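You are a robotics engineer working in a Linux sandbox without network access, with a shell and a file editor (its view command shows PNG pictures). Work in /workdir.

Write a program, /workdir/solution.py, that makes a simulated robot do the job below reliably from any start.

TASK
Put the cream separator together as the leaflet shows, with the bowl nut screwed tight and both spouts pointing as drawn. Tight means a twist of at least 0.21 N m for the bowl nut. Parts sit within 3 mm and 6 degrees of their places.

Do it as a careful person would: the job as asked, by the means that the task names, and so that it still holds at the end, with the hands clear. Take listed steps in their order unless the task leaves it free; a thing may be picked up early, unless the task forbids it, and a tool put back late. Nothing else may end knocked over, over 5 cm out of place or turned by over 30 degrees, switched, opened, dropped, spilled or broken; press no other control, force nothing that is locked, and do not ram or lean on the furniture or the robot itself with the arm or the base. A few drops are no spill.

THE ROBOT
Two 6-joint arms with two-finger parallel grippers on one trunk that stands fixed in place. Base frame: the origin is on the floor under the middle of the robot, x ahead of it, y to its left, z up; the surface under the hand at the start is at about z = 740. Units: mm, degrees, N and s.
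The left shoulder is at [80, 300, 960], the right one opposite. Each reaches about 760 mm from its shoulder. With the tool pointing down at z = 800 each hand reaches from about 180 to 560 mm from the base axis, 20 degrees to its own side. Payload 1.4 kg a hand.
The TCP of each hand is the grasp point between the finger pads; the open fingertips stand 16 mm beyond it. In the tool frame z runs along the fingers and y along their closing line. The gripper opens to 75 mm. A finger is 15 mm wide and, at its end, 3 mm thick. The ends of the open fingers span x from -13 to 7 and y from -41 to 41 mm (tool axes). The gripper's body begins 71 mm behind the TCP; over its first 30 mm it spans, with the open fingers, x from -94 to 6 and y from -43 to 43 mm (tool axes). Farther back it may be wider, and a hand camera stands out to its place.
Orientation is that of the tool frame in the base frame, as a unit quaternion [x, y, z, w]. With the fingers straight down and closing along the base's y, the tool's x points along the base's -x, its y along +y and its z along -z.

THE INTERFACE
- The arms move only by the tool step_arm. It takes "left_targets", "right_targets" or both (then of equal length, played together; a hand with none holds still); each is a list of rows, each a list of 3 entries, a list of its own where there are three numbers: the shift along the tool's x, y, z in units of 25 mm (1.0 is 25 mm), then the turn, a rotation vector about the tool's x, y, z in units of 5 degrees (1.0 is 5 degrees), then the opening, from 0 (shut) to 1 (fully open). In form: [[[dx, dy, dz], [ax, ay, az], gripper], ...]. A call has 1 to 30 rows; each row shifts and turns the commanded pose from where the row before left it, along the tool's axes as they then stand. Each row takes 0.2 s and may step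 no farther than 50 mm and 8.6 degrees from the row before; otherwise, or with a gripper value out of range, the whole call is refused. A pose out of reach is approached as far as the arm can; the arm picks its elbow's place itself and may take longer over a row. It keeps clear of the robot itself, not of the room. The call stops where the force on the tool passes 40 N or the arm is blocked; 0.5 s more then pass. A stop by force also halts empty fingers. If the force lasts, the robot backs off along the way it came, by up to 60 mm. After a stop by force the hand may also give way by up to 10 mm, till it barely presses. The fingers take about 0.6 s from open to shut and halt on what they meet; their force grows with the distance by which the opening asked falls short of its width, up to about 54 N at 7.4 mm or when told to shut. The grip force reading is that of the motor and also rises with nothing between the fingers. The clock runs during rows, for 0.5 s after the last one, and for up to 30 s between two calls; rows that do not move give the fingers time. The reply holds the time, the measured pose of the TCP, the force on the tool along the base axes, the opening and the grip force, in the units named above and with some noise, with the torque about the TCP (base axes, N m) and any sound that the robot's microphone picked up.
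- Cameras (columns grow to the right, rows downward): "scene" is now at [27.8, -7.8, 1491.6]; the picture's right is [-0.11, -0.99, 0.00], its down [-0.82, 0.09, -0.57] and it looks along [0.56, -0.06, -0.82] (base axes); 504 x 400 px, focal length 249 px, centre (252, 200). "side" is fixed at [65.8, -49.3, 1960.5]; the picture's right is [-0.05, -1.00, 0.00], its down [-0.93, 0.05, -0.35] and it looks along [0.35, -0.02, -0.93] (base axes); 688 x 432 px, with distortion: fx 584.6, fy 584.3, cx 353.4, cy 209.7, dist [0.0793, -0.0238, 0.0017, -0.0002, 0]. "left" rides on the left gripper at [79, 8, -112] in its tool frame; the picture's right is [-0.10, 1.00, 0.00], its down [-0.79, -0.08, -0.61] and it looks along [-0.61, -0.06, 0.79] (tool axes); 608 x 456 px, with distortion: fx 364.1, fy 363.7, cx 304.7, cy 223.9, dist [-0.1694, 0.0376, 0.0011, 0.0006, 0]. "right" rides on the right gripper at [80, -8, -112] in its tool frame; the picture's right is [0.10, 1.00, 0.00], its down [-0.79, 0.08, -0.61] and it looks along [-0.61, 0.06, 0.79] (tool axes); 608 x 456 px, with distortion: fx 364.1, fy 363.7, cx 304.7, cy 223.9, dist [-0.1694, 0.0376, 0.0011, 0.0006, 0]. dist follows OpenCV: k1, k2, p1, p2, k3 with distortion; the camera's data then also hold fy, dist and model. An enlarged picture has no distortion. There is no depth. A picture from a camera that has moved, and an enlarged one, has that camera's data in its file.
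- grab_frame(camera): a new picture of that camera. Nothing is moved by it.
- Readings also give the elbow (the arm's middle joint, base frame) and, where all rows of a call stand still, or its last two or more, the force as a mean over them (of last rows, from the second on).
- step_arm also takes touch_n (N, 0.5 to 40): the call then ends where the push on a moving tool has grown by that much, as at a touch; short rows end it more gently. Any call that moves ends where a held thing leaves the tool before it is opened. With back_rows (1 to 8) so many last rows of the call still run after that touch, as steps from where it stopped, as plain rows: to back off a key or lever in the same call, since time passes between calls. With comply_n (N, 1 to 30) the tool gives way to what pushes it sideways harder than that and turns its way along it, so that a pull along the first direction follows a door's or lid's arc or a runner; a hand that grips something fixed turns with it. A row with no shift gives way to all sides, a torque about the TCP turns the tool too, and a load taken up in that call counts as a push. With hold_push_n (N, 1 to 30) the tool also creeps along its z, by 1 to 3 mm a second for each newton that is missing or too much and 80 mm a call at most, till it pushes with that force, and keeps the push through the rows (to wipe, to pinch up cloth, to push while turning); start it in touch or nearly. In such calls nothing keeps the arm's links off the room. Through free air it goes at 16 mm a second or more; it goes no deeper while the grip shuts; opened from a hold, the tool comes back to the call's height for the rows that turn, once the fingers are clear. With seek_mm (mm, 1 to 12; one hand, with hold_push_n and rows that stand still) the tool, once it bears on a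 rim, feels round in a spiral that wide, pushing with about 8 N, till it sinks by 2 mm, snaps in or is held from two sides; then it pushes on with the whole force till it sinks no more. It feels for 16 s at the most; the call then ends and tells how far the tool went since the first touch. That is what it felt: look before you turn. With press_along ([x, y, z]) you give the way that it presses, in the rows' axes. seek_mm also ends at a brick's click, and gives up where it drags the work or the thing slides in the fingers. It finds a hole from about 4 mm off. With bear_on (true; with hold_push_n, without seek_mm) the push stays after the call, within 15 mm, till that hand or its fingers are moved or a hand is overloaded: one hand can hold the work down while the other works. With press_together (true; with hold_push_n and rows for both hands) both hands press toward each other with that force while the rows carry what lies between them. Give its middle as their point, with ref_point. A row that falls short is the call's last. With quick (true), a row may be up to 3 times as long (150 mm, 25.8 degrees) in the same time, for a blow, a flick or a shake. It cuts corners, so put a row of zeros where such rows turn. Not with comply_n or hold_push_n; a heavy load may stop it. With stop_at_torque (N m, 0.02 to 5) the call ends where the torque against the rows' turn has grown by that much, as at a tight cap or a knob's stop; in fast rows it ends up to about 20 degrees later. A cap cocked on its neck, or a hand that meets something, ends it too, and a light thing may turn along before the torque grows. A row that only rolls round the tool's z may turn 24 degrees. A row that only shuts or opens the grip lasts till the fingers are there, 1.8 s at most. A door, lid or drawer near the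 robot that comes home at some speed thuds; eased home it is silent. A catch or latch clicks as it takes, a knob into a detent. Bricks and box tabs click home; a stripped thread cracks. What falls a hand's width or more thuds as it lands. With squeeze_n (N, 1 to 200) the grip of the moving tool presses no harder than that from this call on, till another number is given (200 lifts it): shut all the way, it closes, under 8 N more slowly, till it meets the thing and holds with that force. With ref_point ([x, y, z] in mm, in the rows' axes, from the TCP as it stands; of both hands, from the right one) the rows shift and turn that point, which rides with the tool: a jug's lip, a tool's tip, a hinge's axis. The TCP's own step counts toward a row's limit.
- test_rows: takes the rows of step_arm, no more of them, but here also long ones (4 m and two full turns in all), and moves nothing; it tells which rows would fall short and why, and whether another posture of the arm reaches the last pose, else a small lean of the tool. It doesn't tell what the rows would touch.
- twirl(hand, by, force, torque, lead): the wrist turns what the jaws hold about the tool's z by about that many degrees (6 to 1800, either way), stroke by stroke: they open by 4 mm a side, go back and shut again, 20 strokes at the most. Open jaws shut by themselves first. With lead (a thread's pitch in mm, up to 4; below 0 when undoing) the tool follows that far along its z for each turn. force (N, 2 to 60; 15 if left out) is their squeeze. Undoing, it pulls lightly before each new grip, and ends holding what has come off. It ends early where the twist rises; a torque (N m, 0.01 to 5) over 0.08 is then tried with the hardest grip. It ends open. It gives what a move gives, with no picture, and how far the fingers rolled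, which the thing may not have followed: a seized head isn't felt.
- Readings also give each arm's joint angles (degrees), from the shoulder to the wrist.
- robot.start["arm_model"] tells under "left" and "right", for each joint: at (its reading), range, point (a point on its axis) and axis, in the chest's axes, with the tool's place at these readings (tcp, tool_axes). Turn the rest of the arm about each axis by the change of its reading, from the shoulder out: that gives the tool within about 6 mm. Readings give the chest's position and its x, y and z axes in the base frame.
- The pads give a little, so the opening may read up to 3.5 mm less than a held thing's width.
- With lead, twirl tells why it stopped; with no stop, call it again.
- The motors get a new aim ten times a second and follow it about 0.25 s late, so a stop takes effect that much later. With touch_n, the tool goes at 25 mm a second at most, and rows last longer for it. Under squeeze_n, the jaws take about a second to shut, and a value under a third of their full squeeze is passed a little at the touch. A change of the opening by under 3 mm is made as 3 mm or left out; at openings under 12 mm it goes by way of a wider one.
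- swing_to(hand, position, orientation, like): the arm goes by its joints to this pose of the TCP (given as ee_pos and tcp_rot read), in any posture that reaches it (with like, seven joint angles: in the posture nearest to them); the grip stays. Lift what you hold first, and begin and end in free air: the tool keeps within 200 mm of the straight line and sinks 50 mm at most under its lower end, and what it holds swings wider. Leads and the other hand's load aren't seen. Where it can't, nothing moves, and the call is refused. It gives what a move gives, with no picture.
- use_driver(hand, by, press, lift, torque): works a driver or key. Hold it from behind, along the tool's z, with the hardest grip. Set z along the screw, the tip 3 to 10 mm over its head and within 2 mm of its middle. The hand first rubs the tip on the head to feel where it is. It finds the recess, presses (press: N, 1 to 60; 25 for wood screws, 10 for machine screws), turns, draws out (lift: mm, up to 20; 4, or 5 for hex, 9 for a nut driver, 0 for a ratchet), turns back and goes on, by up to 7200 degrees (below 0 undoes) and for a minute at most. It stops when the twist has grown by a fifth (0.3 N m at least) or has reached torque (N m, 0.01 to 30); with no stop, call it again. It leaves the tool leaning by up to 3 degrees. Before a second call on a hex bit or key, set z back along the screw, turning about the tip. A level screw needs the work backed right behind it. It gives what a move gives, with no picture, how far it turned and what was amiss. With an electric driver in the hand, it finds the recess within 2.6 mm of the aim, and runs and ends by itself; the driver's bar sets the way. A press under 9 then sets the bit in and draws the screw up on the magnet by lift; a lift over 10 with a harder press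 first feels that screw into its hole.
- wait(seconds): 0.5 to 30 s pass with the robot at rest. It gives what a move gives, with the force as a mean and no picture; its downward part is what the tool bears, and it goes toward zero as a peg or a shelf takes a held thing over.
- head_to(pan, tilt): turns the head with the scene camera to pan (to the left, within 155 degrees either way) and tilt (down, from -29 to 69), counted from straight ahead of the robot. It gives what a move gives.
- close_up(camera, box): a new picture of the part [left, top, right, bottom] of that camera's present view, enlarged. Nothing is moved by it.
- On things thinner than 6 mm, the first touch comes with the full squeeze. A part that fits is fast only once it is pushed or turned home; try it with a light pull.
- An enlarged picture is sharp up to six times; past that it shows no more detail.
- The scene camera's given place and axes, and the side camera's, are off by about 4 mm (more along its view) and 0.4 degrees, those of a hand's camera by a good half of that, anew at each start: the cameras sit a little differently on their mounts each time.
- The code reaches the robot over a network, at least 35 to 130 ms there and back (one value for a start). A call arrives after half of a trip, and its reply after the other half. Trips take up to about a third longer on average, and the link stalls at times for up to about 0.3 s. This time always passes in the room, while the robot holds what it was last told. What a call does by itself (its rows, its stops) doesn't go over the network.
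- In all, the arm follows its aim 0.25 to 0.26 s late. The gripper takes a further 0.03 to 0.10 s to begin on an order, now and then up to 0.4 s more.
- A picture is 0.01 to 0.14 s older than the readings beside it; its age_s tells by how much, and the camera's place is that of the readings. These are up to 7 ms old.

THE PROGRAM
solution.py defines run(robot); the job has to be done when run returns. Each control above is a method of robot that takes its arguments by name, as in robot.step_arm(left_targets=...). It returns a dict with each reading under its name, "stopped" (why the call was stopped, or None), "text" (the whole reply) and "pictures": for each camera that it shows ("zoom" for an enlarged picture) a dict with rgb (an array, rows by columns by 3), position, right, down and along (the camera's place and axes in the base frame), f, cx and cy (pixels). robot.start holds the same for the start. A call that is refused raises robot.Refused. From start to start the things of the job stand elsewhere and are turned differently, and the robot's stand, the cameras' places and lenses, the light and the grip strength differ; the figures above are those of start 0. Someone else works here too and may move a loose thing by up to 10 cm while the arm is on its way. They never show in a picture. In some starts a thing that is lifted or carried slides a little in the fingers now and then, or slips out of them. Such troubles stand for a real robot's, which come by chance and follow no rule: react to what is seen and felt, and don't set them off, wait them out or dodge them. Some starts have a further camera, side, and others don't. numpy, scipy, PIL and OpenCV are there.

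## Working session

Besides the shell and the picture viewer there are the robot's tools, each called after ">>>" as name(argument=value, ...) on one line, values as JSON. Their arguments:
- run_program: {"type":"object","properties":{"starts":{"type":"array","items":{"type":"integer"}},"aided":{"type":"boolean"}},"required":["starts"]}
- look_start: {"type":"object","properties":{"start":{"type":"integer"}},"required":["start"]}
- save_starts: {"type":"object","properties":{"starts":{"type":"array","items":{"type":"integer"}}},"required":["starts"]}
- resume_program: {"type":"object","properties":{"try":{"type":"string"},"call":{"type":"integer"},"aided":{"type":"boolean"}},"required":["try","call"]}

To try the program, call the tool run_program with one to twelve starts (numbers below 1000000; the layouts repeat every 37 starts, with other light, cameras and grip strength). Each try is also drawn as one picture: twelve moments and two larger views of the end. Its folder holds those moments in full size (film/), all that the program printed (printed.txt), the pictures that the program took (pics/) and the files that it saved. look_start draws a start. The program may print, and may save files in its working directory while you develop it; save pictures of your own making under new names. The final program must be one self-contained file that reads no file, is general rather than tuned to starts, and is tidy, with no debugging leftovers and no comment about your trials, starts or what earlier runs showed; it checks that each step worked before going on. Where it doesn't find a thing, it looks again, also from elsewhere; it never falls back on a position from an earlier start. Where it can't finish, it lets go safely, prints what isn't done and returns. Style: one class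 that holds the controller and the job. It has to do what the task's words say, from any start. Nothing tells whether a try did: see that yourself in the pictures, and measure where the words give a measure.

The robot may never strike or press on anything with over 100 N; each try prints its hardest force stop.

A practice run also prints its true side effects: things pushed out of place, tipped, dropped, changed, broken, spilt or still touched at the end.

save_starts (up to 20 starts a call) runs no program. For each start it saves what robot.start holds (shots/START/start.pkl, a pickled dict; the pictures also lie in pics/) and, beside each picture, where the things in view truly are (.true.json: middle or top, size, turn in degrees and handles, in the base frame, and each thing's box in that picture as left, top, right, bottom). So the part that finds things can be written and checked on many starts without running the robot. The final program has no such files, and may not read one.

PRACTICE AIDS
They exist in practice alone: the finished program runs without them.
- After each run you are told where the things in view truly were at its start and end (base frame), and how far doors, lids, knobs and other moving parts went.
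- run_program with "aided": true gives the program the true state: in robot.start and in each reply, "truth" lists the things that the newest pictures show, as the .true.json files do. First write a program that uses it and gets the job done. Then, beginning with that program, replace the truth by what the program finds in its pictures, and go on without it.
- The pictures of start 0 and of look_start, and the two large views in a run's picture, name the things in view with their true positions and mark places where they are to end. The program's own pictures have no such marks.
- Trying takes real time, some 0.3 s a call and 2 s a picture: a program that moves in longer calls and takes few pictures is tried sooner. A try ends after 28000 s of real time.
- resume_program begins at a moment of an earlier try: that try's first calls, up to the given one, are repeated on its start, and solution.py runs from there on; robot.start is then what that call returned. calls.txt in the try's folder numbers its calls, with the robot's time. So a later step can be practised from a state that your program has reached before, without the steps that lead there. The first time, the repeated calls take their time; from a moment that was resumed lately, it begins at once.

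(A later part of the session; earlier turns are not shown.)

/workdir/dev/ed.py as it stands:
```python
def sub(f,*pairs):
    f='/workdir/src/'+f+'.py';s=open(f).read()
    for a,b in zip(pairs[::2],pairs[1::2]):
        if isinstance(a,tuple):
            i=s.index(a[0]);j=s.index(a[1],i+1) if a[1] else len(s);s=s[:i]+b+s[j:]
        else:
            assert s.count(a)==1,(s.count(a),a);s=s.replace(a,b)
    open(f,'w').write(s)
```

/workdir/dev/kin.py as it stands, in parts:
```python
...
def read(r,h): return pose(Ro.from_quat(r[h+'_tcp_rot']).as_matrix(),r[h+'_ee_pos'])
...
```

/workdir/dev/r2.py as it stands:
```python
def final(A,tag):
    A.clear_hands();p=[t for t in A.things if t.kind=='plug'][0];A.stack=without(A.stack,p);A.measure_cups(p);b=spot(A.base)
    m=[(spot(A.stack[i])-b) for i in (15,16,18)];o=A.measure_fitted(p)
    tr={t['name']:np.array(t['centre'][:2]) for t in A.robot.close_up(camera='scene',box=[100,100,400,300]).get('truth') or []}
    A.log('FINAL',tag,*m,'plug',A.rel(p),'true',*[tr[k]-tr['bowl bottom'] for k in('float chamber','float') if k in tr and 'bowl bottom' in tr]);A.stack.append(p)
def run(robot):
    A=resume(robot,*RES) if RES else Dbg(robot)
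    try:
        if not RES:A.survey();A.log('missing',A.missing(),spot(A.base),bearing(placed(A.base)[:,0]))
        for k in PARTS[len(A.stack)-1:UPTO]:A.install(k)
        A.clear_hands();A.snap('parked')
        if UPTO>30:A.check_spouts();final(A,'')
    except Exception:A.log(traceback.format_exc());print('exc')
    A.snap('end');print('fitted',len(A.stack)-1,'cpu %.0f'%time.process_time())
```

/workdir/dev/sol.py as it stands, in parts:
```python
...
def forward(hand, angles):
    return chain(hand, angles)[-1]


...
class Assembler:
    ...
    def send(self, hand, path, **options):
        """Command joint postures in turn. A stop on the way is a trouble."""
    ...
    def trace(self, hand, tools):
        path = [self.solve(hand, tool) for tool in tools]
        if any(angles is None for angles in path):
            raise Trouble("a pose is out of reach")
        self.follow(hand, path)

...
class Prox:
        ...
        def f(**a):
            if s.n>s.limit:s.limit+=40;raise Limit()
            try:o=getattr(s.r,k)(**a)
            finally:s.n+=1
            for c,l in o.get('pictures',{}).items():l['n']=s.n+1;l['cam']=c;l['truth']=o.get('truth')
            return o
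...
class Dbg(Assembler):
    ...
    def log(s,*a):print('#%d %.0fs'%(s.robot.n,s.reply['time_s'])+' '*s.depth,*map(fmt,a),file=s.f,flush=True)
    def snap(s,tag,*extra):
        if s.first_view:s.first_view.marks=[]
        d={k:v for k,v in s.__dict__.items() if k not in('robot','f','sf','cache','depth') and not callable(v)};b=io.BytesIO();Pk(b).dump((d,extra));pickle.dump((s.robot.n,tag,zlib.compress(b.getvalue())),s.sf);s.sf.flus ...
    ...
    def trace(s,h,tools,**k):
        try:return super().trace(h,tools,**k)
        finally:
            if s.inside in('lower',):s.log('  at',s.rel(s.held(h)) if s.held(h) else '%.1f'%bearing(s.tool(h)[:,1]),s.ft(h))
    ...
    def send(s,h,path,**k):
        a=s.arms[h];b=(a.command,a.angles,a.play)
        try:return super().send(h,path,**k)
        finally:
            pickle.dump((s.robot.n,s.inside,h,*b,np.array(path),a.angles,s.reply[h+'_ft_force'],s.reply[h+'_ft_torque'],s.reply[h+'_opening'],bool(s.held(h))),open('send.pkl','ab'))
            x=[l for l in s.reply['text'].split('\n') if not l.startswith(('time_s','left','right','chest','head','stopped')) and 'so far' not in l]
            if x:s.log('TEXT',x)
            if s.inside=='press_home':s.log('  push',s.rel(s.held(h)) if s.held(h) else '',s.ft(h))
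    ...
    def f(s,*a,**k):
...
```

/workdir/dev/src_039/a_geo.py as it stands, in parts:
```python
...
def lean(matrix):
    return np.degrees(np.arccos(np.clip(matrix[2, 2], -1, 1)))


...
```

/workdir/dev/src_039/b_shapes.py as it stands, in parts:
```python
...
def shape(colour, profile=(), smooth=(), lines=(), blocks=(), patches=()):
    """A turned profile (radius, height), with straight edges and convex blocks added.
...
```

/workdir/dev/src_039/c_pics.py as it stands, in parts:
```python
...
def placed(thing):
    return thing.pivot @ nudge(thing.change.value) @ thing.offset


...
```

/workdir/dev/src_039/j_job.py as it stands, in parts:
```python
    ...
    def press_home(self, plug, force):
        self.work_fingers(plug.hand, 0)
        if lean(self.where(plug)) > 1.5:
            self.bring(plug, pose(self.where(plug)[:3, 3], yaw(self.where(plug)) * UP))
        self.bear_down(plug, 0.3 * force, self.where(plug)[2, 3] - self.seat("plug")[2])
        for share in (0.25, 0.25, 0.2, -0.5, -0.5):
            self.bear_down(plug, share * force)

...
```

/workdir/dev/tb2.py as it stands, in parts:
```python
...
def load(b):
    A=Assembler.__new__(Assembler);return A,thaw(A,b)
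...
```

View /workdir/v/a.png

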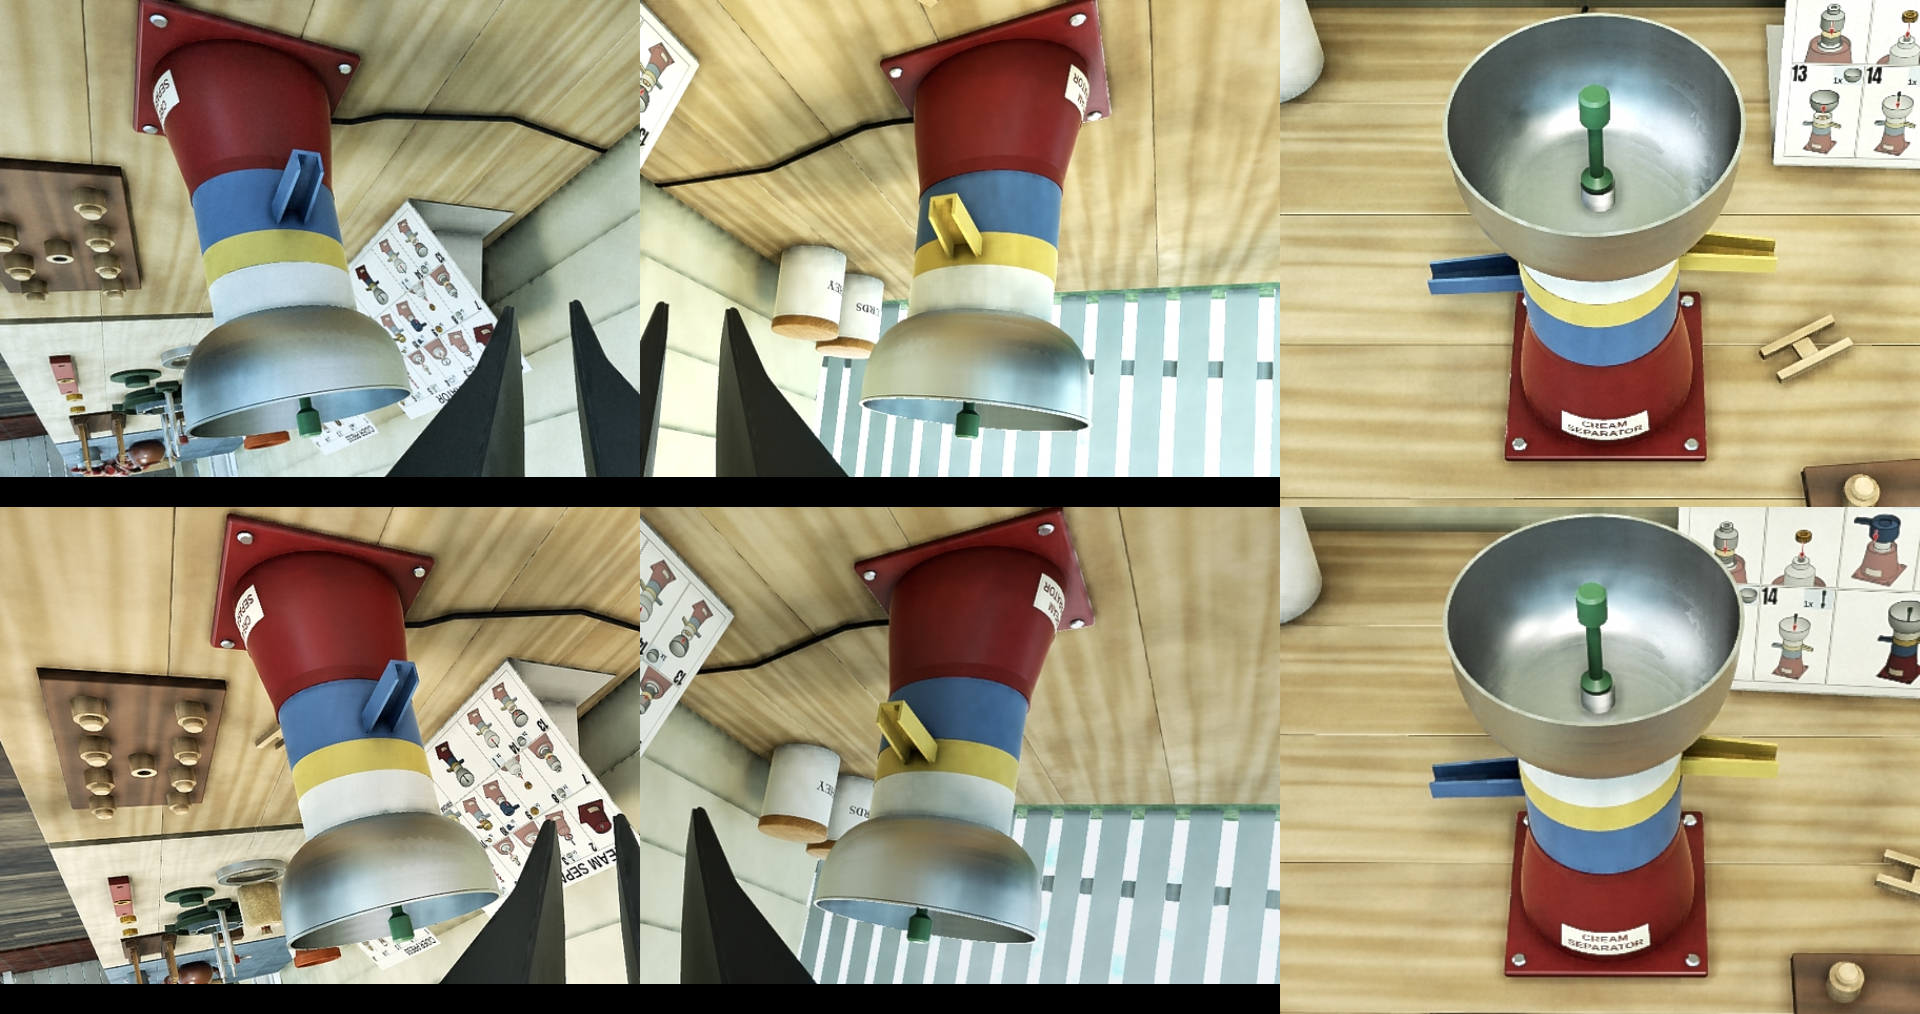

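```bash
cd /workdir/dev; python - <<'E'
import cv2,numpy as np,glob,json,re
out=[]
for s in list(range(90,102)):
    fs=sorted(glob.glob(f'../runs/039_start{s}/pics/*_zoom.png'),key=lambda f:int(f.split('/')[-1].split('_')[0]))
    im=cv2.imread(fs[-2]);h,w=im.shape[:2]
    g=(im[...,1].astype(int)-im[...,2]>35)&(im[...,1].astype(int)-im[...,0]>10)
    g[:, :int(w*.4)]=0;g[:,int(w*.6):]=0;g[int(h*.5):]=0
    ys,xs=np.nonzero(g);y=int(np.percentile(ys,99));x=int(np.median(xs[ys>y-15]))
    c=cv2.resize(im[y-35:y+35,x-35:x+35],(315,315),interpolation=cv2.INTER_CUBIC);cv2.putText(c,str(s),(5,25),0,0.9,(0,0,255),2);out.append(c)
cv2.imwrite('/workdir/v/a.png',np.vstack([np.hstack(out[:6]),np.hstack(out[6:])]))
E
```

```text
(no output)
```

View /workdir/v/a.png

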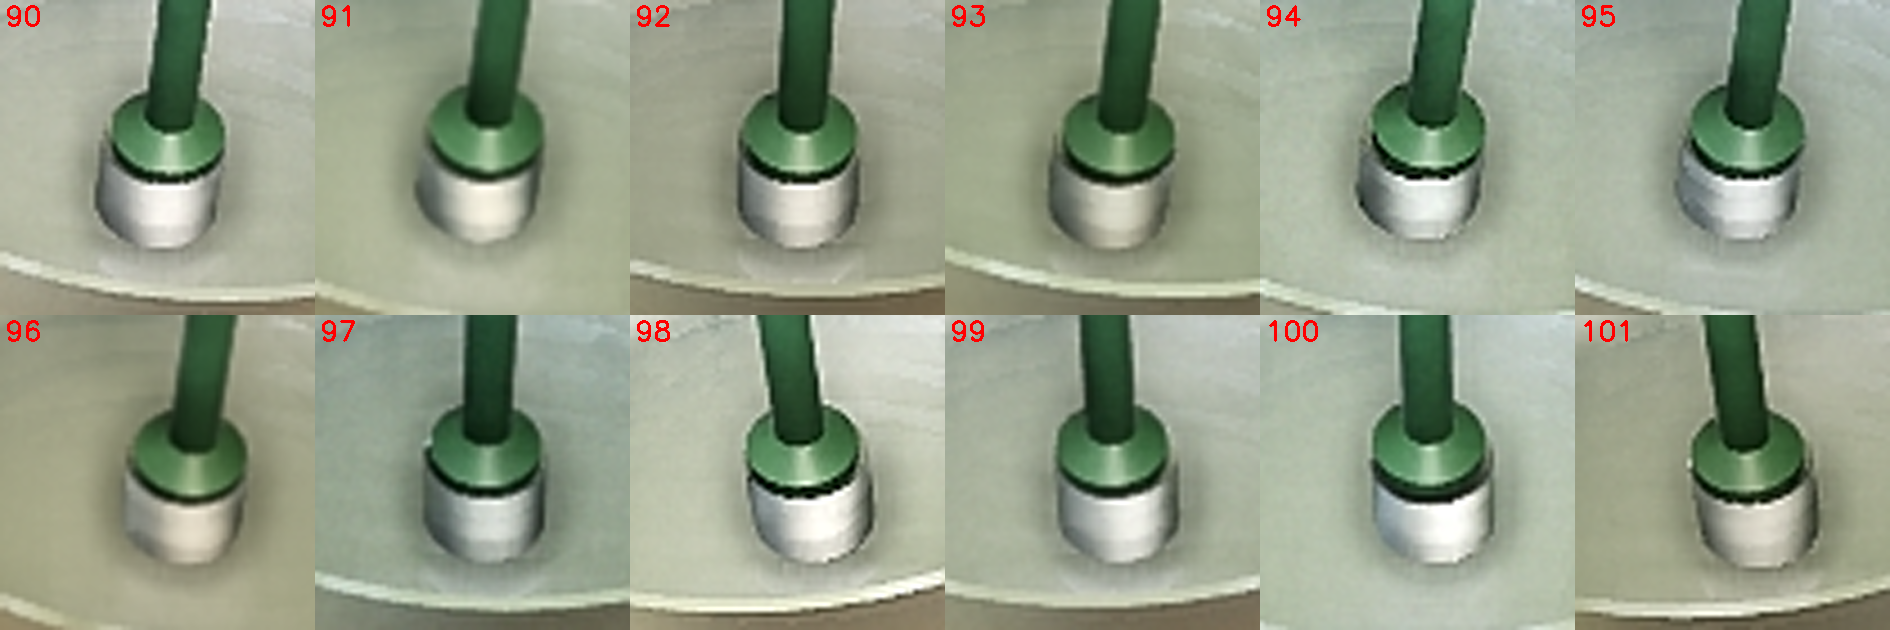

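```bash
cd /workdir/dev; cat mk.sh; grep -n "RES\|UPTO" *.py | grep -v "^r[0-9]" | head; grep -n "def resume" -A22 dbg.py; grep -n "def snap" -A10 dbg.py; grep -n "install plug\|install tank" ../runs/039_start100/log.txt; python - <<'E'
from ed import sub
sub('j_job','self.press_home(thing, min(20 + 4 * len(self.tried), 32))','self.press_home(thing, min(26 + 4 * len(self.tried), 36))',
'''        rim = offset[2] + min(thing.form.radius, 52) * np.radians(lean(placed(thing)))
''','''        rim = offset[2] + min(thing.form.radius, 52) * np.radians(lean(placed(thing)))
        leeway = min(1.2 + 0.5 * len(self.tried), 2.6) if thing.kind == "plug" else 2.6
''','and rim < 2.6 and','and rim < leeway and')
E
```

```text
cd /workdir/dev; (cat ../src/[a-z]_*.py dbg.py; echo "RES=None;UPTO=99"; echo "$2"; cat $1) > ../solution.py; python -m pyflakes ../solution.py 2>/dev/null | head
sol.py:115:MASS_CENTRES = np.array([(0, 0, 0), (0, 0, 130), (120, 0, 55), (0, 0, -50), (0, 0, -10), (-10, 0, -80)])
sol.py:169:    centres = np.einsum("jab,jb->ja", frames[:6, :3, :3], MASS_CENTRES) + frames[:6, :3, 3]
sol_028.py:114:MASS_CENTRES = np.array([(0, 0, 0), (0, 0, 130), (120, 0, 55), (0, 0, -50), (0, 0, -10), (-10, 0, -80)])
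sol_028.py:166:    centres = np.einsum("jab,jb->ja", frames[:6, :3, :3], MASS_CENTRES) + frames[:6, :3, 3]
sol_036.py:115:MASS_CENTRES = np.array([(0, 0, 0), (0, 0, 130), (120, 0, 55), (0, 0, -50), (0, 0, -10), (-10, 0, -80)])
sol_036.py:169:    centres = np.einsum("jab,jb->ja", frames[:6, :3, :3], MASS_CENTRES) + frames[:6, :3, 3]
112:def resume(robot,d,n):
113-    A=Dbg(robot,n);thaw(A,[b for m,t,b in snaps('/workdir/runs/'+d) if m==n][-1])
114-    A.first_view.lens['rgb']=cv2.imread('/workdir/runs/%s/first.png'%d)[...,::-1].copy();cv2.imwrite('first.png',A.first_view.lens['rgb'][...,::-1]);return A
24:def snaps(d):
25-    f=open(d+'/snap.pkl','rb');o=[]
26-    while True:
27-        try:o.append(pickle.load(f))
28-        except Exception:return o
29-def thaw(A,b):
30-    d=Up(io.BytesIO(zlib.decompress(b) if b[0]==120 else b)).load();A.__dict__.update(d[0]);A.cache={};return d[1]
31-def fmt(x):
32-    if isinstance(x,Record):
33-        if hasattr(x,'kind'):return x.kind
34-        if hasattr(x,'tilt'):return '%s t%d s%d h%d y%.0f c%.1f%s%s'%(x.hand[0],x.tilt,x.side,x.heading,yaw(x.place),x.cost,' cr'*x.cramped,'' if x.fitting else ' relay %s lean %.0f'%(x.place[:3,3],lean(x.place)))
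--
43:    def snap(s,tag,*extra):
44-        if s.first_view:s.first_view.marks=[]
45-        d={k:v for k,v in s.__dict__.items() if k not in('robot','f','sf','cache','depth') and not callable(v)};b=io.BytesIO();Pk(b).dump((d,extra));pickle.dump((s.robot.n,tag,zlib.compress(b.getvalue())),s.sf);s.sf.flush()
46-    def rel(s,t):
47-        w=s.where(t);return '%s lean %s'%(w[:3,3]-spot(s.base),np.degrees(w[:2,2]))
48-    def ft(s,h):return 'F%s T%s o%.1f'%(np.array(s.reply[h+'_ft_force']),s.reply[h+'_ft_torque'],s.reply[h+'_opening'])
49-    def camera_frame(s,v):
50-        if not hasattr(v,"slack"):v.slack=unknown([0]*6) if v.camera=="scene" else v.postures[v.camera].slack
51-        return super().camera_frame(v)
52-    def close_view(s,*a):
53-        v=super().close_view(*a)
903:#1153 1850s install tank
932:#1194 1913s install plug
```

```bash
cd /workdir/dev; sh mk.sh r2.py "RES=('039_start100',1194)
_ph=Dbg.press_home
Dbg.press_home=lambda s,p,f:_ph(s,p,23 if len(s.tried)==1 else f)"; python -c "
import pickle
f=open('../runs/039_start100/snap.pkl','rb');o=[]
try:
  while 1:o.append(pickle.load(f)[:2])
except Exception:print(o[-8:])"; python -m py_compile ../solution.py
```

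```text
[(1253, 'fit'), (1255, 'parked'), (1258, 'fit'), (1261, 'fit'), (1264, 'fit'), (1267, 'fit'), (1267, 'fit'), (1268, 'end')]
```

>>> resume_program(try="039_start100", call=1194, aided=true)

```text
start 100: the program ran to its end; ended at 2041 s after 92 calls; force stops 0; side effects: none; picture: runs/040_start100/film.png
truly, at the start (base frame, mm): bowl bottom middle [565.0, -322.0, 780.0], turned -4.0 degrees; rubber ring middle [474.0, -137.0, 751.0], turned -61.0 degrees; distributor cone middle [460.0, -412.0, 759.0], turned -49.0 degrees; cone disc middle [252.0, -170.0, 768.0], turned -85.0 degrees; cone disc middle [259.0, -252.0, 768.0], turned -85.0 degrees; cone disc middle [265.0, -334.0, 768.0], turned -85.0 degrees; cone disc middle [272.0, -415.0, 768.0], turned -85.0 degrees; cone disc middle [334.0, -164.0, 768.0], turned -85.0 degrees; cone disc middle [340.0, -245.0, 768.0], turned -85.0 degrees; cone disc middle [354.0, -409.0, 768.0], turned -85.0 degrees; necked disc middle [347.0, -327.0, 773.0], turned -85.0 degrees; bowl hood middle [692.0, -66.0, 769.0], turned 9.0 degrees; milk spout middle [577.0, 276.0, 769.0], turned -139.0 degrees; cream spout middle [332.0, 401.0, 757.0], turned -54.0 degrees; float chamber middle [281.0, 178.0, 761.0], turned -171.0 degrees; float middle [279.0, 60.0, 753.0], turned -176.0 degrees
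truly, at the end (base frame, mm): bowl bottom middle [450.0, 30.0, 886.0], turned 23.0 degrees; rubber ring middle [450.0, 30.0, 853.0], turned -126.0 degrees; distributor cone middle [450.0, 30.0, 882.0], turned -2.0 degrees; cone disc middle [450.0, 30.0, 887.0], turned -61.0 degrees; cone disc middle [451.0, 30.0, 884.0], turned -63.0 degrees; cone disc middle [450.0, 30.0, 881.0], turned 51.0 degrees; cone disc middle [451.0, 30.0, 878.0], turned -102.0 degrees; cone disc middle [451.0, 30.0, 875.0], turned -90.0 degrees; cone disc middle [451.0, 30.0, 869.0], turned -90.0 degrees; cone disc middle [450.0, 30.0, 872.0], turned 88.0 degrees; necked disc middle [451.0, 30.0, 895.0], turned -39.0 degrees; bowl hood middle [450.0, 31.0, 884.0], turned 14.0 degrees; milk spout middle [450.0, 63.0, 874.0], turned 91.0 degrees; cream spout middle [450.0, -3.0, 914.0], turned -90.0 degrees; float chamber middle [450.0, 31.0, 945.0], turned 159.0 degrees; float middle [451.0, 32.0, 947.0], turned -146.0 degrees
fitted 19 cpu 59
```

```bash
cd /workdir/dev; grep -v "stack \[\| at \[" ../runs/040_start100/log.txt | cut -c1-170 | tail -75
```

```text
#1194 1913s install plug
#1194 1913s  plan plug -> l t45 s0 h-70 y30 c2.4
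#1194 1913s  grip plug l t45 s0 h-70 y30 c2.4
#1196 1922s     see plug pic1197 0.66 [-147.2 -317.3   15.9] lean [0. 0.] d [ 1.5  0.3 -0.1] 0
#1198 1925s     settle 1 [1.1 0.3 0.4] [0.1 0.1 0.4]
#1200 1927s     settle 1 [-0.2  0.4 -0.1] [-0.2 -0.1 -0.1]
#1202 1930s   work_fingers left 0 25 -> 17.00
#1204 1932s     see plug pic1205 0.56 [-148.9 -315.4   34.4] lean [ 1.5 -0.8] d [-1.  -0.1 -0.4] 1
#1204 1932s  put_on plug l t45 s0 h-70 y30 c2.4
#1205 1940s   align plug l t45 s0 h-70 y30 c2.4 260
#1208 1940s      see plug pic1209 0.56 0.37 0.51 [ -2.2   0.3 273.8] lean [-0.6 -0. ] d [ 0.9 -1.6 -0.8] 0
#1210 1946s      settle 1 [0.2 0.3 0.8] [ 0.2 -0.1  0.2]
#1210 1946s   align plug l t45 s0 h-70 y30 c2.4 255
#1213 1946s      see plug pic1214 0.58 0.37 0.54 [ -1.7   1.5 259.5] lean [0.1 0.1] d [-0.7 -0.8  0.3] 0
#1214 1950s      settle 1 [ 0.1 -0.5 -1.2] [ 0.  -0.2  0.2]
#1214 1950s   lower plug [448.7  25.6 980.1]
#1220 1955s   lower -> True
#1220 1955s   press_home plug 23
#1221 1956s    work_fingers left 0 -> 16.50
#1222 1958s      push [ -2.1   2.1 239.4] lean [-1.1  0.6] F[-2.3  1.1  9.9] T[0.04, 0.05, -0.02] o16.5
#1223 1960s      push [ -4.    3.2 237.2] lean [-0.6  0.3] F[-1.1  0.8 13.3] T[-0.01, -0.03, 0.01] o16.5
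#1224 1961s      push [ -6.2   4.3 232.8] lean [-0.  -0.1] F[-0.4  1.9 18.5] T[-0.04, -0.08, 0.0] o16.5
#1225 1963s      push [ -8.4   6.1 216.9] lean [ 1.8 -1.3] F[ 0.3  0.3 19.3] T[-0.17, -0.2, 0.01] o16.5
#1226 1964s      push [ -5.5   3.9 226. ] lean [ 0.6 -0.5] F[ 0.8 -1.7 10.2] T[-0.07, -0.05, -0.02] o16.5
#1227 1966s      push [ -2.6   2.3 229.7] lean [-0.1  0. ] F[ 1.  -0.7  2.3] T[-0.01, -0.02, -0.01] o16.5
#1227 1966s   centre plug
#1231 1968s       tank [ -1.5   2.2 220. ] lean [ 0. -0.]
#1237 1974s      settle 6 [0.4 0.3 0.7] [-0.3 -0.1  0.1]
#1240 1974s       tank [ -1.    0.7 219.8] lean [-0.1  0.3]
#1246 1982s      settle 6 [0.7 0.1 0.7] [-0.4 -0.3 -0.1]
#1249 1982s       tank [ -1.2  -1.1 219.8] lean [ 0.2 -0.3]
#1253 1987s      settle 4 [ 0.4 -0.1 -0.2] [-0.1 -0.3  0.2]
#1256 1987s       tank [ -0.5   0.2 221.6] lean [ 0.1 -0.1]
#1262 1994s      settle 6 [-0.1 -0.7  1.2] [-0.   0.1 -0.1]
#1265 1994s       tank [ -1.3   1.7 221.5] lean [ 0.2 -0.4]
#1265 1994s   let_go plug
#1266 1997s    work_fingers left 38 -> 38.40
#1271 2000s     see plug pic1272 0.72 0.34 0.63 [  0.    2.  229.3] lean [-0.7  0.1]
#1271 2000s  accept plug -> True
#1273 2008s work_fingers left 14.00 -> 14.40
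#1276 2008s    tank [  0.1   1.1 219.5] lean [-0.2  0. ]
#1279 2008s    tank [  0.2   1.2 219.5] lean [-0.2 -0. ]
#1282 2008s    tank [  0.2   1.2 219.6] lean [-0.2 -0. ]
#1285 2008s    tank [  0.    0.9 219.9] lean [-0.1  0.2]
#1285 2008s   see plug pic1286 0.45 0.39 0.65 [ -1.1   1.7 230. ] lean [-0.5  0.2]
#1286 2008s FINAL  [ -0.9   0.8 157. ] [ -0.7   0.4 184. ] [ -0.1   0.9 219.8] plug [ -1.1   1.7 230. ] lean [-0.5  0.2] true [0. 1.] [1. 2.]
```

```bash
cd /workdir/dev; python - <<'E'
from ed import sub
sub('j_job','min(26 + 4 * len(self.tried), 36)','min(28 + 4 * len(self.tried), 38)')
E
sh mk.sh r2.py "RES=('039_start100',1194)
_ph=Dbg.press_home
Dbg.press_home=lambda s,p,f:_ph(s,p,18 if len(s.tried)==1 else f)"
```

```text
(no output)
```

>>> resume_program(try="039_start100", call=1194, aided=true)

```text
start 100: the program ran to its end; ended at 2064 s after 117 calls; force stops 0; side effects: none; picture: runs/041_start100/film.png
truly, at the start (base frame, mm): bowl bottom middle [565.0, -322.0, 780.0], turned -4.0 degrees; rubber ring middle [474.0, -137.0, 751.0], turned -61.0 degrees; distributor cone middle [460.0, -412.0, 759.0], turned -49.0 degrees; cone disc middle [252.0, -170.0, 768.0], turned -85.0 degrees; cone disc middle [259.0, -252.0, 768.0], turned -85.0 degrees; cone disc middle [265.0, -334.0, 768.0], turned -85.0 degrees; cone disc middle [272.0, -415.0, 768.0], turned -85.0 degrees; cone disc middle [334.0, -164.0, 768.0], turned -85.0 degrees; cone disc middle [340.0, -245.0, 768.0], turned -85.0 degrees; cone disc middle [354.0, -409.0, 768.0], turned -85.0 degrees; necked disc middle [347.0, -327.0, 773.0], turned -85.0 degrees; bowl hood middle [692.0, -66.0, 769.0], turned 9.0 degrees; milk spout middle [577.0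, 276.0, 769.0], turned -139.0 degrees; cream spout middle [332.0, 401.0, 757.0], turned -54.0 degrees; float chamber middle [281.0, 178.0, 761.0], turned -171.0 degrees; float middle [279.0, 60.0, 753.0], turned -176.0 degrees
truly, at the end (base frame, mm): milk spout middle [450.0, 63.0, 874.0], turned 91.0 degrees; cream spout middle [452.0, -4.0, 914.0], turned -90.0 degrees; float chamber middle [453.0, 29.0, 945.0], turned 159.0 degrees; milk tank middle [454.0, 29.0, 1002.0], turned 44.0 degrees; tank stopper middle [453.0, 28.0, 1016.0], turned -54.0 degrees; drying board middle [303.0, -289.0, 759.0], turned -85.0 degrees; ring rest middle [473.0, -137.0, 744.0], turned -61.0 degrees; leaflet middle [767.0, -336.0, 873.0], turned -92.0 degrees
fitted 19 cpu 54
```

```bash
cd /workdir/dev; grep -v "stack \[\| at \[" ../runs/041_start100/log.txt | cut -c1-170 | tail -n +18
```

```text
#1225 1960s   press_home plug 18
#1226 1961s    work_fingers left 0 -> 16.50
#1227 1963s      push [ -2.7   3.1 239.1] lean [-0.6  0.3] F[ 0.1 -0.6  7.8] T[0.01, 0.17, 0.0] o16.5
#1228 1964s      push [ -3.3   3.6 237.8] lean [-0.5  0.3] F[-0.7  0.2 11.6] T[-0.02, 0.05, -0.05] o16.3
#1229 1966s      push [ -5.6   4.3 235.5] lean [-0.1 -0. ] F[-1.2  0.3 14.8] T[-0.03, -0.02, -0.04] o16.3
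#1230 1968s      push [ -6.    4.8 234.2] lean [ 0.1 -0.1] F[-2.3  0.8 17.8] T[-0.09, -0.11, -0.02] o16.3
#1231 1969s      push [ -3.6   2.9 237.6] lean [-0.4  0.3] F[ 0.9 -0.5 12.1] T[0.09, 0.06, -0.04] o16.3
#1232 1971s      push [ -2.2   2.3 239.6] lean [-0.8  0.6] F[-1.7  0.3  0.9] T[0.0, 0.1, 0.03] o16.3
#1232 1971s   centre plug
#1236 1973s       tank [ -1.3   2.  220. ] lean [0. 0.]
#1241 1980s      settle 5 [-1.8 -0.4  1.1] [-0.1  0.3 -0. ]
#1244 1980s       tank [  0.3   0.6 219.4] lean [-0.3  0.2]
#1250 1987s      settle 6 [ 1.  -0.2  1.4] [-0.3 -0.2 -0. ]
#1253 1987s       tank [  0.2  -1.2 219.7] lean [0.1 0. ]
#1259 1993s      settle 6 [1.1 0.8 0.7] [-0.  -0.4 -0.3]
#1262 1993s       tank [ -1.3   0.2 219.7] lean [-0.   0.3]
#1266 1998s      settle 4 [ 0.2 -0.  -0.2] [ 0.2  0.1 -0. ]
#1269 1998s       tank [  1.6  -0.7 221. ] lean [-0.1  0.4]
#1269 1998s   let_go plug
#1270 2001s    work_fingers left 38 -> 38.40
#1275 2004s     see plug pic1276 0.67 0.50 0.56 [ -1.1   1.5 240.9] lean [ 0.4 -0.7]
#1275 2004s  accept plug -> False
#1275 2004s  plan plug -> l t45 s0 h-40 y30 c1.9
#1275 2004s  grip plug l t45 s0 h-40 y30 c1.9
#1279 2008s     see plug pic1280 0.70 0.46 0.57 [ -1.7   1.5 241. ] lean [ 0.5 -0.8]
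#1281 2012s     settle 1 [ 0.7 -1.1  1.3] [-0.5 -0.5  0. ]
#1283 2015s     settle 1 [ 0.4 -0.3  1.2] [ 0.2 -0.  -0.1]
#1285 2018s   work_fingers left 0 25 -> 16.60
#1285 2018s  put_on plug l t45 s0 h-40 y30 c1.9
#1285 2018s   press_home plug 36
#1286 2018s    work_fingers left 0 -> 16.30
#1287 2020s      push [ -3.4   1.5 237.9] lean [-0.2 -0.5] F[-1.1  0.3 13.1] T[0.08, 0.08, 0.03] o16.3
#1288 2022s      push [ -7.2   2.9 227.6] lean [ 1.1 -1.5] F[-0.4  0.4 16.4] T[-0.1, -0.16, -0.01] o16.3
#1289 2023s      push [ -9.2   3.9 215.1] lean [ 2.4 -2.4] F[ 3.3 -1.3 24.2] T[-0.16, -0.12, 0.01] o16.3
#1290 2026s      push [  3.1  -4.8 230.1] lean [-0.7 -0.1] F[-2.4  2.4  6.5] T[0.09, 0.15, 0.03] o16.3
#1290 2026s    !! press_home RuntimeError('stopped in row 5 (left hand): the arm was blocked; the commanded pose is now the measured one')
#1290 2026s  recover plug
#1290 2026s   let_go plug
#1291 2026s    work_fingers left 38 -> 38.40
#1296 2030s     see plug pic1297 0.70 0.35 0.63 [  2.   -1.7 230. ] lean [-0.4 -0.3]
#1296 2030s  accept plug -> True
#1298 2036s work_fingers left 14.00 -> 14.40
#1301 2036s    tank [  2.1  -2.  219.9] lean [0.3 0.3]
#1304 2036s    tank [  2.3  -2.3 220. ] lean [0.1 0.5]
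#1307 2036s    tank [  2.5  -2.4 220.2] lean [-0.   0.5]
#1310 2036s    tank [  3.4  -1.7 219.7] lean [-0.3 -0. ]
#1310 2036s   see plug pic1311 0.53 0.37 0.67 [  2.2  -1.8 230.3] lean [-0.5 -0.2]
#1311 2036s FINAL  [  2.4  -1.2 157. ] [  2.4  -1.3 184. ] [  3.3  -1.8 219.7] plug [  2.2  -1.8 230.3] lean [-0.5 -0.2] true
```

```bash
cd /workdir/dev; grep -n "def send" -A42 ../src/g_move.py; grep -n "def send" -A12 dbg.py; grep -n "STIFFNESS" ../src/*.py | head; grep -h "blocked" ../runs/0[23]*/log.txt | cut -c1-150 | head -20; grep -h "press_home plug" ../runs/0[23]*/log.txt | awk '{print $NF}' | sort | uniq -c
```

```text
43:    def send(self, hand, path, **options):
44-        """Command joint postures in turn. A stop on the way is a trouble."""
45-        arm = self.arms[hand]
46-        rows, before, start = self.rows(hand, path), arm.command, arm.angles
47-        for first in range(0, len(rows), 30):
48-            self.reply = self.robot.step_arm(**{hand + "_targets": rows[first:first + 30]}, **options)
49-            stopped, short = self.reply["stopped"], "out of reach" in self.reply["text"]
50-            if stopped or short:
51-                break
52-        arm.angles, arm.command = read_joints(self.reply, hand), np.array(path[-1])
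53-        self.track_friction(arm, np.diff([before, *path], axis=0), arm.angles - start)
54-        if stopped or short:
55-            arm.command, arm.play = arm.angles.copy(), np.zeros(6)
56-        if stopped and "left the tool" in stopped:
57-            self.forget(self.held(hand))
58-        if stopped or short and norm((forward(hand, path[-1]) - forward(hand, arm.angles))[:3, 3]) > 8:
59-            raise Trouble(stopped or "the arm fell short")
60-
61-    @staticmethod
62-    def track_friction(arm, commanded, moved):
63-        """Note how far the command leads each joint within its friction, and on which side its gears bear."""
64-        moves = []
65-        for step in commanded:
66-            play = np.clip(arm.play + step, -STICTION, STICTION)
67-            moves.append(step - play + arm.play)
68-            arm.play = play
69-        moves[0] = moves[0] + moved - sum(moves)
70-        for move in moves:
71-            arm.lash = np.clip(arm.lash + move / 0.2, -1, 1)
72-        arm.play = np.where(abs(moves[-1]) > 0.12, np.sign(moves[-1]) * STICTION, arm.play)
73-
74-    def follow(self, hand, path):
75-        """Move the joints by as much as a path does, taking up their friction where they reverse."""
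76-        arm = self.arms[hand]
77-        origin, play, commands = arm.command - arm.play - path[0], arm.play, []
78-        for last, angles in zip(path, path[1:]):
79-            play = np.clip(play + 8 * STICTION * (angles - last), -STICTION, STICTION)
80-            commands.append(origin + angles + play)
81-        self.send(hand, commands)
82-
83-    def trace(self, hand, tools):
84-        path = [self.solve(hand, tool) for tool in tools]
85-        if any(angles is None for angles in path):
87:    def send(s,h,path,**k):
88-        a=s.arms[h];b=(a.command,a.angles,a.play)
89-        try:return super().send(h,path,**k)
90-        finally:
91-            pickle.dump((s.robot.n,s.inside,h,*b,np.array(path),a.angles,s.reply[h+'_ft_force'],s.reply[h+'_ft_torque'],s.reply[h+'_opening'],bool(s.held(h))),open('send.pkl','ab'))
92-            x=[l for l in s.reply['text'].split('\n') if not l.startswith(('time_s','left','right','chest','head','stopped')) and 'so far' not in l]
93-            if x:s.log('TEXT',x)
94-            if s.inside=='press_home':s.log('  push',s.rel(s.held(h)) if s.held(h) else '',s.ft(h))
95-def spy(name):
96-    def f(s,*a,**k):
97-        if name=='install':s.snap('install',*a)
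98-        quiet=name in('work_fingers','sweep','plan','accept')
99-        if not quiet:s.log(name,*a)
../src/a_geo.py:110:STIFFNESS = np.radians([80, 80, 80, 10, 10, 10])
../src/j_job.py:200:        ahead = np.linalg.solve(slope, (0, 0, 0, 0, 0, -travel)) - force * np.degrees(slope[5]) / 1000 / STIFFNESS
#943 1276s   !! press_home RuntimeError('stopped in row 5 (right hand): the arm was blocked; the commanded pose is now the measured one')
#948 1284s   !! press_home RuntimeError('stopped in row 5 (right hand): the arm was blocked; the commanded pose is now the measured one')
#953 1292s   !! press_home RuntimeError('stopped in row 5 (right hand): the arm was blocked; the commanded pose is now the measured one')
#959 1301s   !! press_home RuntimeError('stopped in row 5 (right hand): the arm was blocked; the commanded pose is now the measured one')
#965 1310s   !! press_home RuntimeError('stopped in row 5 (right hand): the arm was blocked; the commanded pose is now the measured one')
#986 1332s   !! press_home RuntimeError('stopped in row 5 (right hand): the arm was blocked; the commanded pose is now the measured one')
#986 1332s  !! install RuntimeError('plug: stopped in row 5 (right hand): the arm was blocked; the commanded pose is now the measured one')
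RuntimeError: plug: stopped in row 5 (right hand): the arm was blocked; the commanded pose is now the measured one
#980 1293s   !! press_home RuntimeError('stopped in row 5 (left hand): the arm was blocked; the commanded pose is now the measured one')
#986 1302s   !! press_home RuntimeError('stopped in row 5 (left hand): the arm was blocked; the commanded pose is now the measured one')
#992 1311s   !! press_home RuntimeError('stopped in row 5 (left hand): the arm was blocked; the commanded pose is now the measured one')
#1021 1356s   !! press_home RuntimeError('stopped in row 5 (right hand): the arm was blocked; the commanded pose is now the measured one')
#1027 1366s   !! press_home RuntimeError('stopped in row 5 (right hand): the arm was blocked; the commanded pose is now the measured one')
#1027 1366s  !! install RuntimeError('plug: stopped in row 5 (right hand): the arm was blocked; the commanded pose is now the measured one')
RuntimeError: plug: stopped in row 5 (right hand): the arm was blocked; the commanded pose is now the measured one
#1038 1335s   !! press_home RuntimeError('stopped in row 5 (left hand): the arm was blocked; the commanded pose is now the measured one')
#1064 1369s   !! press_home RuntimeError('stopped in row 5 (left hand): the arm was blocked; the commanded pose is now the measured one')
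#1070 1378s   !! press_home RuntimeError('stopped in row 5 (left hand): the arm was blocked; the commanded pose is now the measured one')
#1076 1388s   !! press_home RuntimeError('stopped in row 5 (left hand): the arm was blocked; the commanded pose is now the measured one')
#1109 1427s   !! press_home RuntimeError('stopped in row 5 (left hand): the arm was blocked; the commanded pose is now the measured one')
     93 24
     15 26
      4 28
      7 30
      6 32
     21 34
```

```bash
cd /workdir/dev; cat ../src/[a-z]_*.py > sol.py; cat > blk.py <<'E'
import pickle,glob,numpy as np,re
from sol import *
np.set_printoptions(precision=1,suppress=True,linewidth=200)
rows=[]
for d in sorted(glob.glob('../runs/0[234]*')):
    try:f=open(d+'/send.pkl','rb');log=open(d+'/log.txt').read()
    except Exception:continue
    bl=set(map(int,re.findall(r'#(\d+) \d+s +!! press_home.*blocked',log)))
    try:
        while 1:
            r=pickle.load(f)
            if r[1]!='press_home':continue
            n,_,h,c0,a0,p0,path,a1,F=r[:9]
            rows.append((d[8:],n,h,c0,a0,path,a1,F,n in bl))
    except EOFError:pass
ok=[];bad=[]
for d,n,h,c0,a0,path,a1,F,b in rows:
    if b:
        e=(forward(h,path[-1])-forward(h,a0))[:3,3];e0=(forward(h,c0)-forward(h,a0))[:3,3]
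        R=forward(h,path[-1])[:3,:3].T@forward(h,a0)[:3,:3]
        print(d,n,'BLOCK cmd-start %.1f before %.1f'%(norm(e),norm(e0)),'rot %.1f'%np.degrees(np.arccos((np.trace(R)-1)/2)),path[-1]-a0)
    else:
        R=forward(h,path[-1])[:3,:3].T@forward(h,a1)[:3,:3]
        ok.append((norm((forward(h,path[-1])-forward(h,a1))[:3,3]),norm((forward(h,path[-1])-forward(h,a0))[:3,3]),np.degrees(np.arccos((np.trace(R)-1)/2)),F[2],d,n,path[-1]-a1))
ok.sort(key=lambda r:-r[0])
for r in ok[:14]:print('%.1f %.1f rot %.1f F %.1f'%r[:4],*r[4:])
print()
for r in [r for r in ok if r[4][:3]=='039'][:12]:print('%.1f %.1f rot %.1f F %.1f'%r[:4],*r[4:])
E
python blk.py
```

```text
021_start11 943 BLOCK cmd-start 226.3 before 186.5 rot 51.8 [ 0.2 10.8 10.4 30.5  0.7 -0.6]
021_start11 948 BLOCK cmd-start 171.4 before 117.0 rot 37.9 [ 0.1  9.   6.6 22.2  0.8 -0.7]
021_start11 953 BLOCK cmd-start 166.1 before 113.3 rot 37.1 [ 0.1  9.2  6.  21.8  0.9 -0.7]
021_start11 959 BLOCK cmd-start 194.2 before 156.7 rot 45.6 [ 0.1 11.3  7.3 27.   1.2 -0.9]
021_start11 965 BLOCK cmd-start 187.1 before 150.2 rot 44.1 [ 0.1 12.   5.9 26.1  1.4 -0.7]
021_start11 986 BLOCK cmd-start 201.2 before 157.4 rot 45.6 [ 0.3 10.   7.6 27.8  1.  -1. ]
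021_start13 980 BLOCK cmd-start 186.2 before 151.7 rot 44.3 [ 0.2 10.3  8.3 25.1 -6.2 -0.6]
021_start13 986 BLOCK cmd-start 163.8 before 130.3 rot 39.3 [-0.   9.6  6.8 22.5 -5.7  0.1]
021_start13 992 BLOCK cmd-start 156.6 before 124.4 rot 37.6 [ 0.   9.9  6.2 21.2 -6.1  0.4]
021_start13 1021 BLOCK cmd-start 208.9 before 171.5 rot 47.8 [ 0.1 10.3 10.5 27.1 -0.7  0.5]
021_start13 1027 BLOCK cmd-start 183.1 before 146.5 rot 43.0 [ 0.1 11.5  6.  25.5  0.2 -0.2]
021_start15 1038 BLOCK cmd-start 190.1 before 155.7 rot 42.6 [-0.3 10.   7.9 24.6  1.3  0.4]
021_start15 1064 BLOCK cmd-start 181.0 before 145.7 rot 41.7 [ 0.1  8.9  9.  23.3 -5.9 -0.4]
021_start15 1070 BLOCK cmd-start 166.0 before 131.9 rot 38.8 [ 0.1 10.1  6.3 22.  -5.9  0.2]
021_start15 1076 BLOCK cmd-start 160.6 before 127.4 rot 37.5 [ 0.  10.   6.2 21.  -5.8  0.7]
021_start15 1109 BLOCK cmd-start 203.1 before 165.7 rot 47.0 [ 0.2 10.   8.7 28.3  1.4  0.2]
021_start18 1234 BLOCK cmd-start 208.9 before 169.4 rot 45.2 [-0.4  9.1  7.5 28.6  1.3 -0.2]
021_start18 1288 BLOCK cmd-start 181.4 before 142.0 rot 39.0 [ 0.1  8.9  5.8 24.3  0.7 -0.6]
021_start18 1294 BLOCK cmd-start 182.6 before 145.7 rot 39.2 [ 0.1  8.8  6.8 23.6  1.  -0.5]
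021_start18 1300 BLOCK cmd-start 179.0 before 143.2 rot 38.9 [ 0.1  8.9  6.3 23.7  1.  -0.4]
021_start18 1306 BLOCK cmd-start 174.6 before 139.4 rot 38.0 [ 0.1  9.   6.1 23.   0.9 -0.5]
021_start18 1335 BLOCK cmd-start 202.8 before 165.0 rot 45.4 [-0.1  9.5  8.6 27.3  1.3 -0.9]
021_start18 1341 BLOCK cmd-start 184.5 before 147.7 rot 41.6 [ 0.1 10.3  6.6 24.7  1.5 -0.3]
021_start5 1143 BLOCK cmd-start 199.2 before 162.3 rot 42.7 [-0.2  8.6  7.6 26.5 -0.1  0.2]
021_start5 1194 BLOCK cmd-start 177.8 before 139.6 rot 38.1 [-0.3  8.1  5.7 24.3 -0.4  0.1]
021_start5 1237 BLOCK cmd-start 176.0 before 137.9 rot 38.1 [-0.4  8.5  5.  24.5 -0.8  0. ]
021_start5 1339 BLOCK cmd-start 181.8 before 148.3 rot 43.8 [-0.4 10.   9.  24.2  5.9  0.7]
021_start5 1345 BLOCK cmd-start 163.0 before 130.1 rot 40.0 [ 0.1 10.3  6.6 22.7  4.5  0.5]
021_start5 1351 BLOCK cmd-start 156.6 before 124.8 rot 38.0 [-0.1 10.   7.  20.7  4.5  0.2]
024_start23 1201 BLOCK cmd-start 212.9 before 173.4 rot 47.2 [ 0.3 10.5  8.7 27.9 -0.4  0.5]
024_start23 1224 BLOCK cmd-start 200.5 before 164.1 rot 45.5 [ 0.5 10.8  9.4 24.5  8.9 -0.2]
037_start82 1326 BLOCK cmd-start 180.0 before 147.6 rot 42.3 [  0.   10.3   7.9  22.4 -11.2  -0.5]
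037_start82 1349 BLOCK cmd-start 197.5 before 162.3 rot 46.1 [ 0.2  9.3  9.  27.4  3.6  1.3]
037_start82 1376 BLOCK cmd-start 205.2 before 168.9 rot 46.3 [-0.2  9.5  9.5 27.1 -3.8  0.3]
037_start82 1425 BLOCK cmd-start 186.4 before 152.5 rot 43.6 [-0.   8.9  8.8 25.5  3.9  0.9]
041_start100 1290 BLOCK cmd-start 199.5 before 164.5 rot 46.9 [ 0.1 10.3  9.3 27.4  1.   0.6]
186.5 193.8 rot 40.9 F 25.2 021_start11 942 [ 0.1  8.4  8.4 24.1  0.7 -0.6]
180.1 181.8 rot 41.7 F 24.1 021_start11 919 [ 0.   9.1  7.9 24.8 -1.   0.5]
179.4 181.2 rot 40.6 F 27.0 037_start82 1252 [-0.1  9.7  7.1 23.8 -2.2  0.2]
178.3 180.6 rot 41.0 F 25.1 021_start13 958 [ 0.3  8.9  7.7 24.3  0.8 -0. ]
173.4 181.2 rot 37.1 F 22.2 024_start23 1200 [ 0.4  8.1  6.9 22.1 -0.4  0.4]
171.5 178.9 rot 37.6 F 24.2 021_start13 1020 [ 0.   7.8  8.5 21.3 -0.6  0.4]
170.6 175.0 rot 38.0 F 20.2 021_start16 1064 [-0.3  6.9  6.8 24.2 -0.7  0.2]
169.4 175.3 rot 35.6 F 18.2 021_start18 1233 [-0.4  7.2  5.8 22.7  1.2 -0.2]
169.1 173.6 rot 34.7 F 23.1 038_start75 1342 [-0.3  8.   7.7 18.9  0.3  0.3]
168.9 175.1 rot 36.9 F 23.7 037_start82 1375 [-0.2  7.5  7.7 21.6 -3.   0.1]
166.6 171.2 rot 34.2 F 23.0 038_start75 1284 [-0.3  8.   7.3 18.9  0.1  0.1]
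165.7 171.4 rot 37.1 F 23.2 021_start15 1108 [ 0.3  7.7  6.8 22.5  1.3  0.2]
165.0 172.3 rot 35.8 F 21.3 021_start18 1334 [-0.1  7.3  6.8 21.6  1.2 -0.9]
164.9 169.8 rot 34.1 F 21.1 038_start75 1235 [ 0.4  8.1  6.8 19.2  1.  -0.5]

164.9 169.4 rot 35.6 F 20.3 039_start92 1088 [-0.1  7.7  6.2 21.7  1.  -0.3]
160.7 165.0 rot 34.3 F 21.7 039_start99 1060 [ 0.1  7.3  5.6 21.3 -0.2 -0. ]
150.3 153.6 rot 32.6 F 21.2 039_start97 1176 [-0.3  8.3  5.6 18.7  0.7  0.1]
145.6 149.2 rot 32.0 F 22.5 039_start93 1163 [-0.   7.3  6.6 18.1  0.1 -0.2]
144.9 150.7 rot 31.3 F 19.9 039_start90 1053 [-0.1  6.7  6.2 18.4 -0.3  0.2]
143.3 147.9 rot 31.6 F 20.1 039_start101 1105 [ 0.2  6.5  6.3 18.8  0.2  0. ]
142.3 145.5 rot 31.1 F 20.5 039_start98 1070 [-0.1  6.5  5.9 18.7  0.5  0. ]
139.1 144.3 rot 31.0 F 19.9 039_start100 1231 [-0.   6.6  6.1 18.3  1.3  0.1]
137.1 148.8 rot 29.1 F 18.1 039_start92 1087 [-0.1  6.8  4.4 17.9  0.8 -0.1]
132.7 144.8 rot 27.5 F 17.6 039_start99 1059 [ 0.3  5.9  4.7 16.9 -0.2 -0.1]
125.0 130.5 rot 29.0 F 20.5 039_start96 1065 [-0.6  7.   5.7 16.3  0.8 -0.1]
124.5 130.7 rot 28.9 F 21.6 039_start91 973 [-0.1  6.4  5.3 17.2  0.3 -0.1]
```

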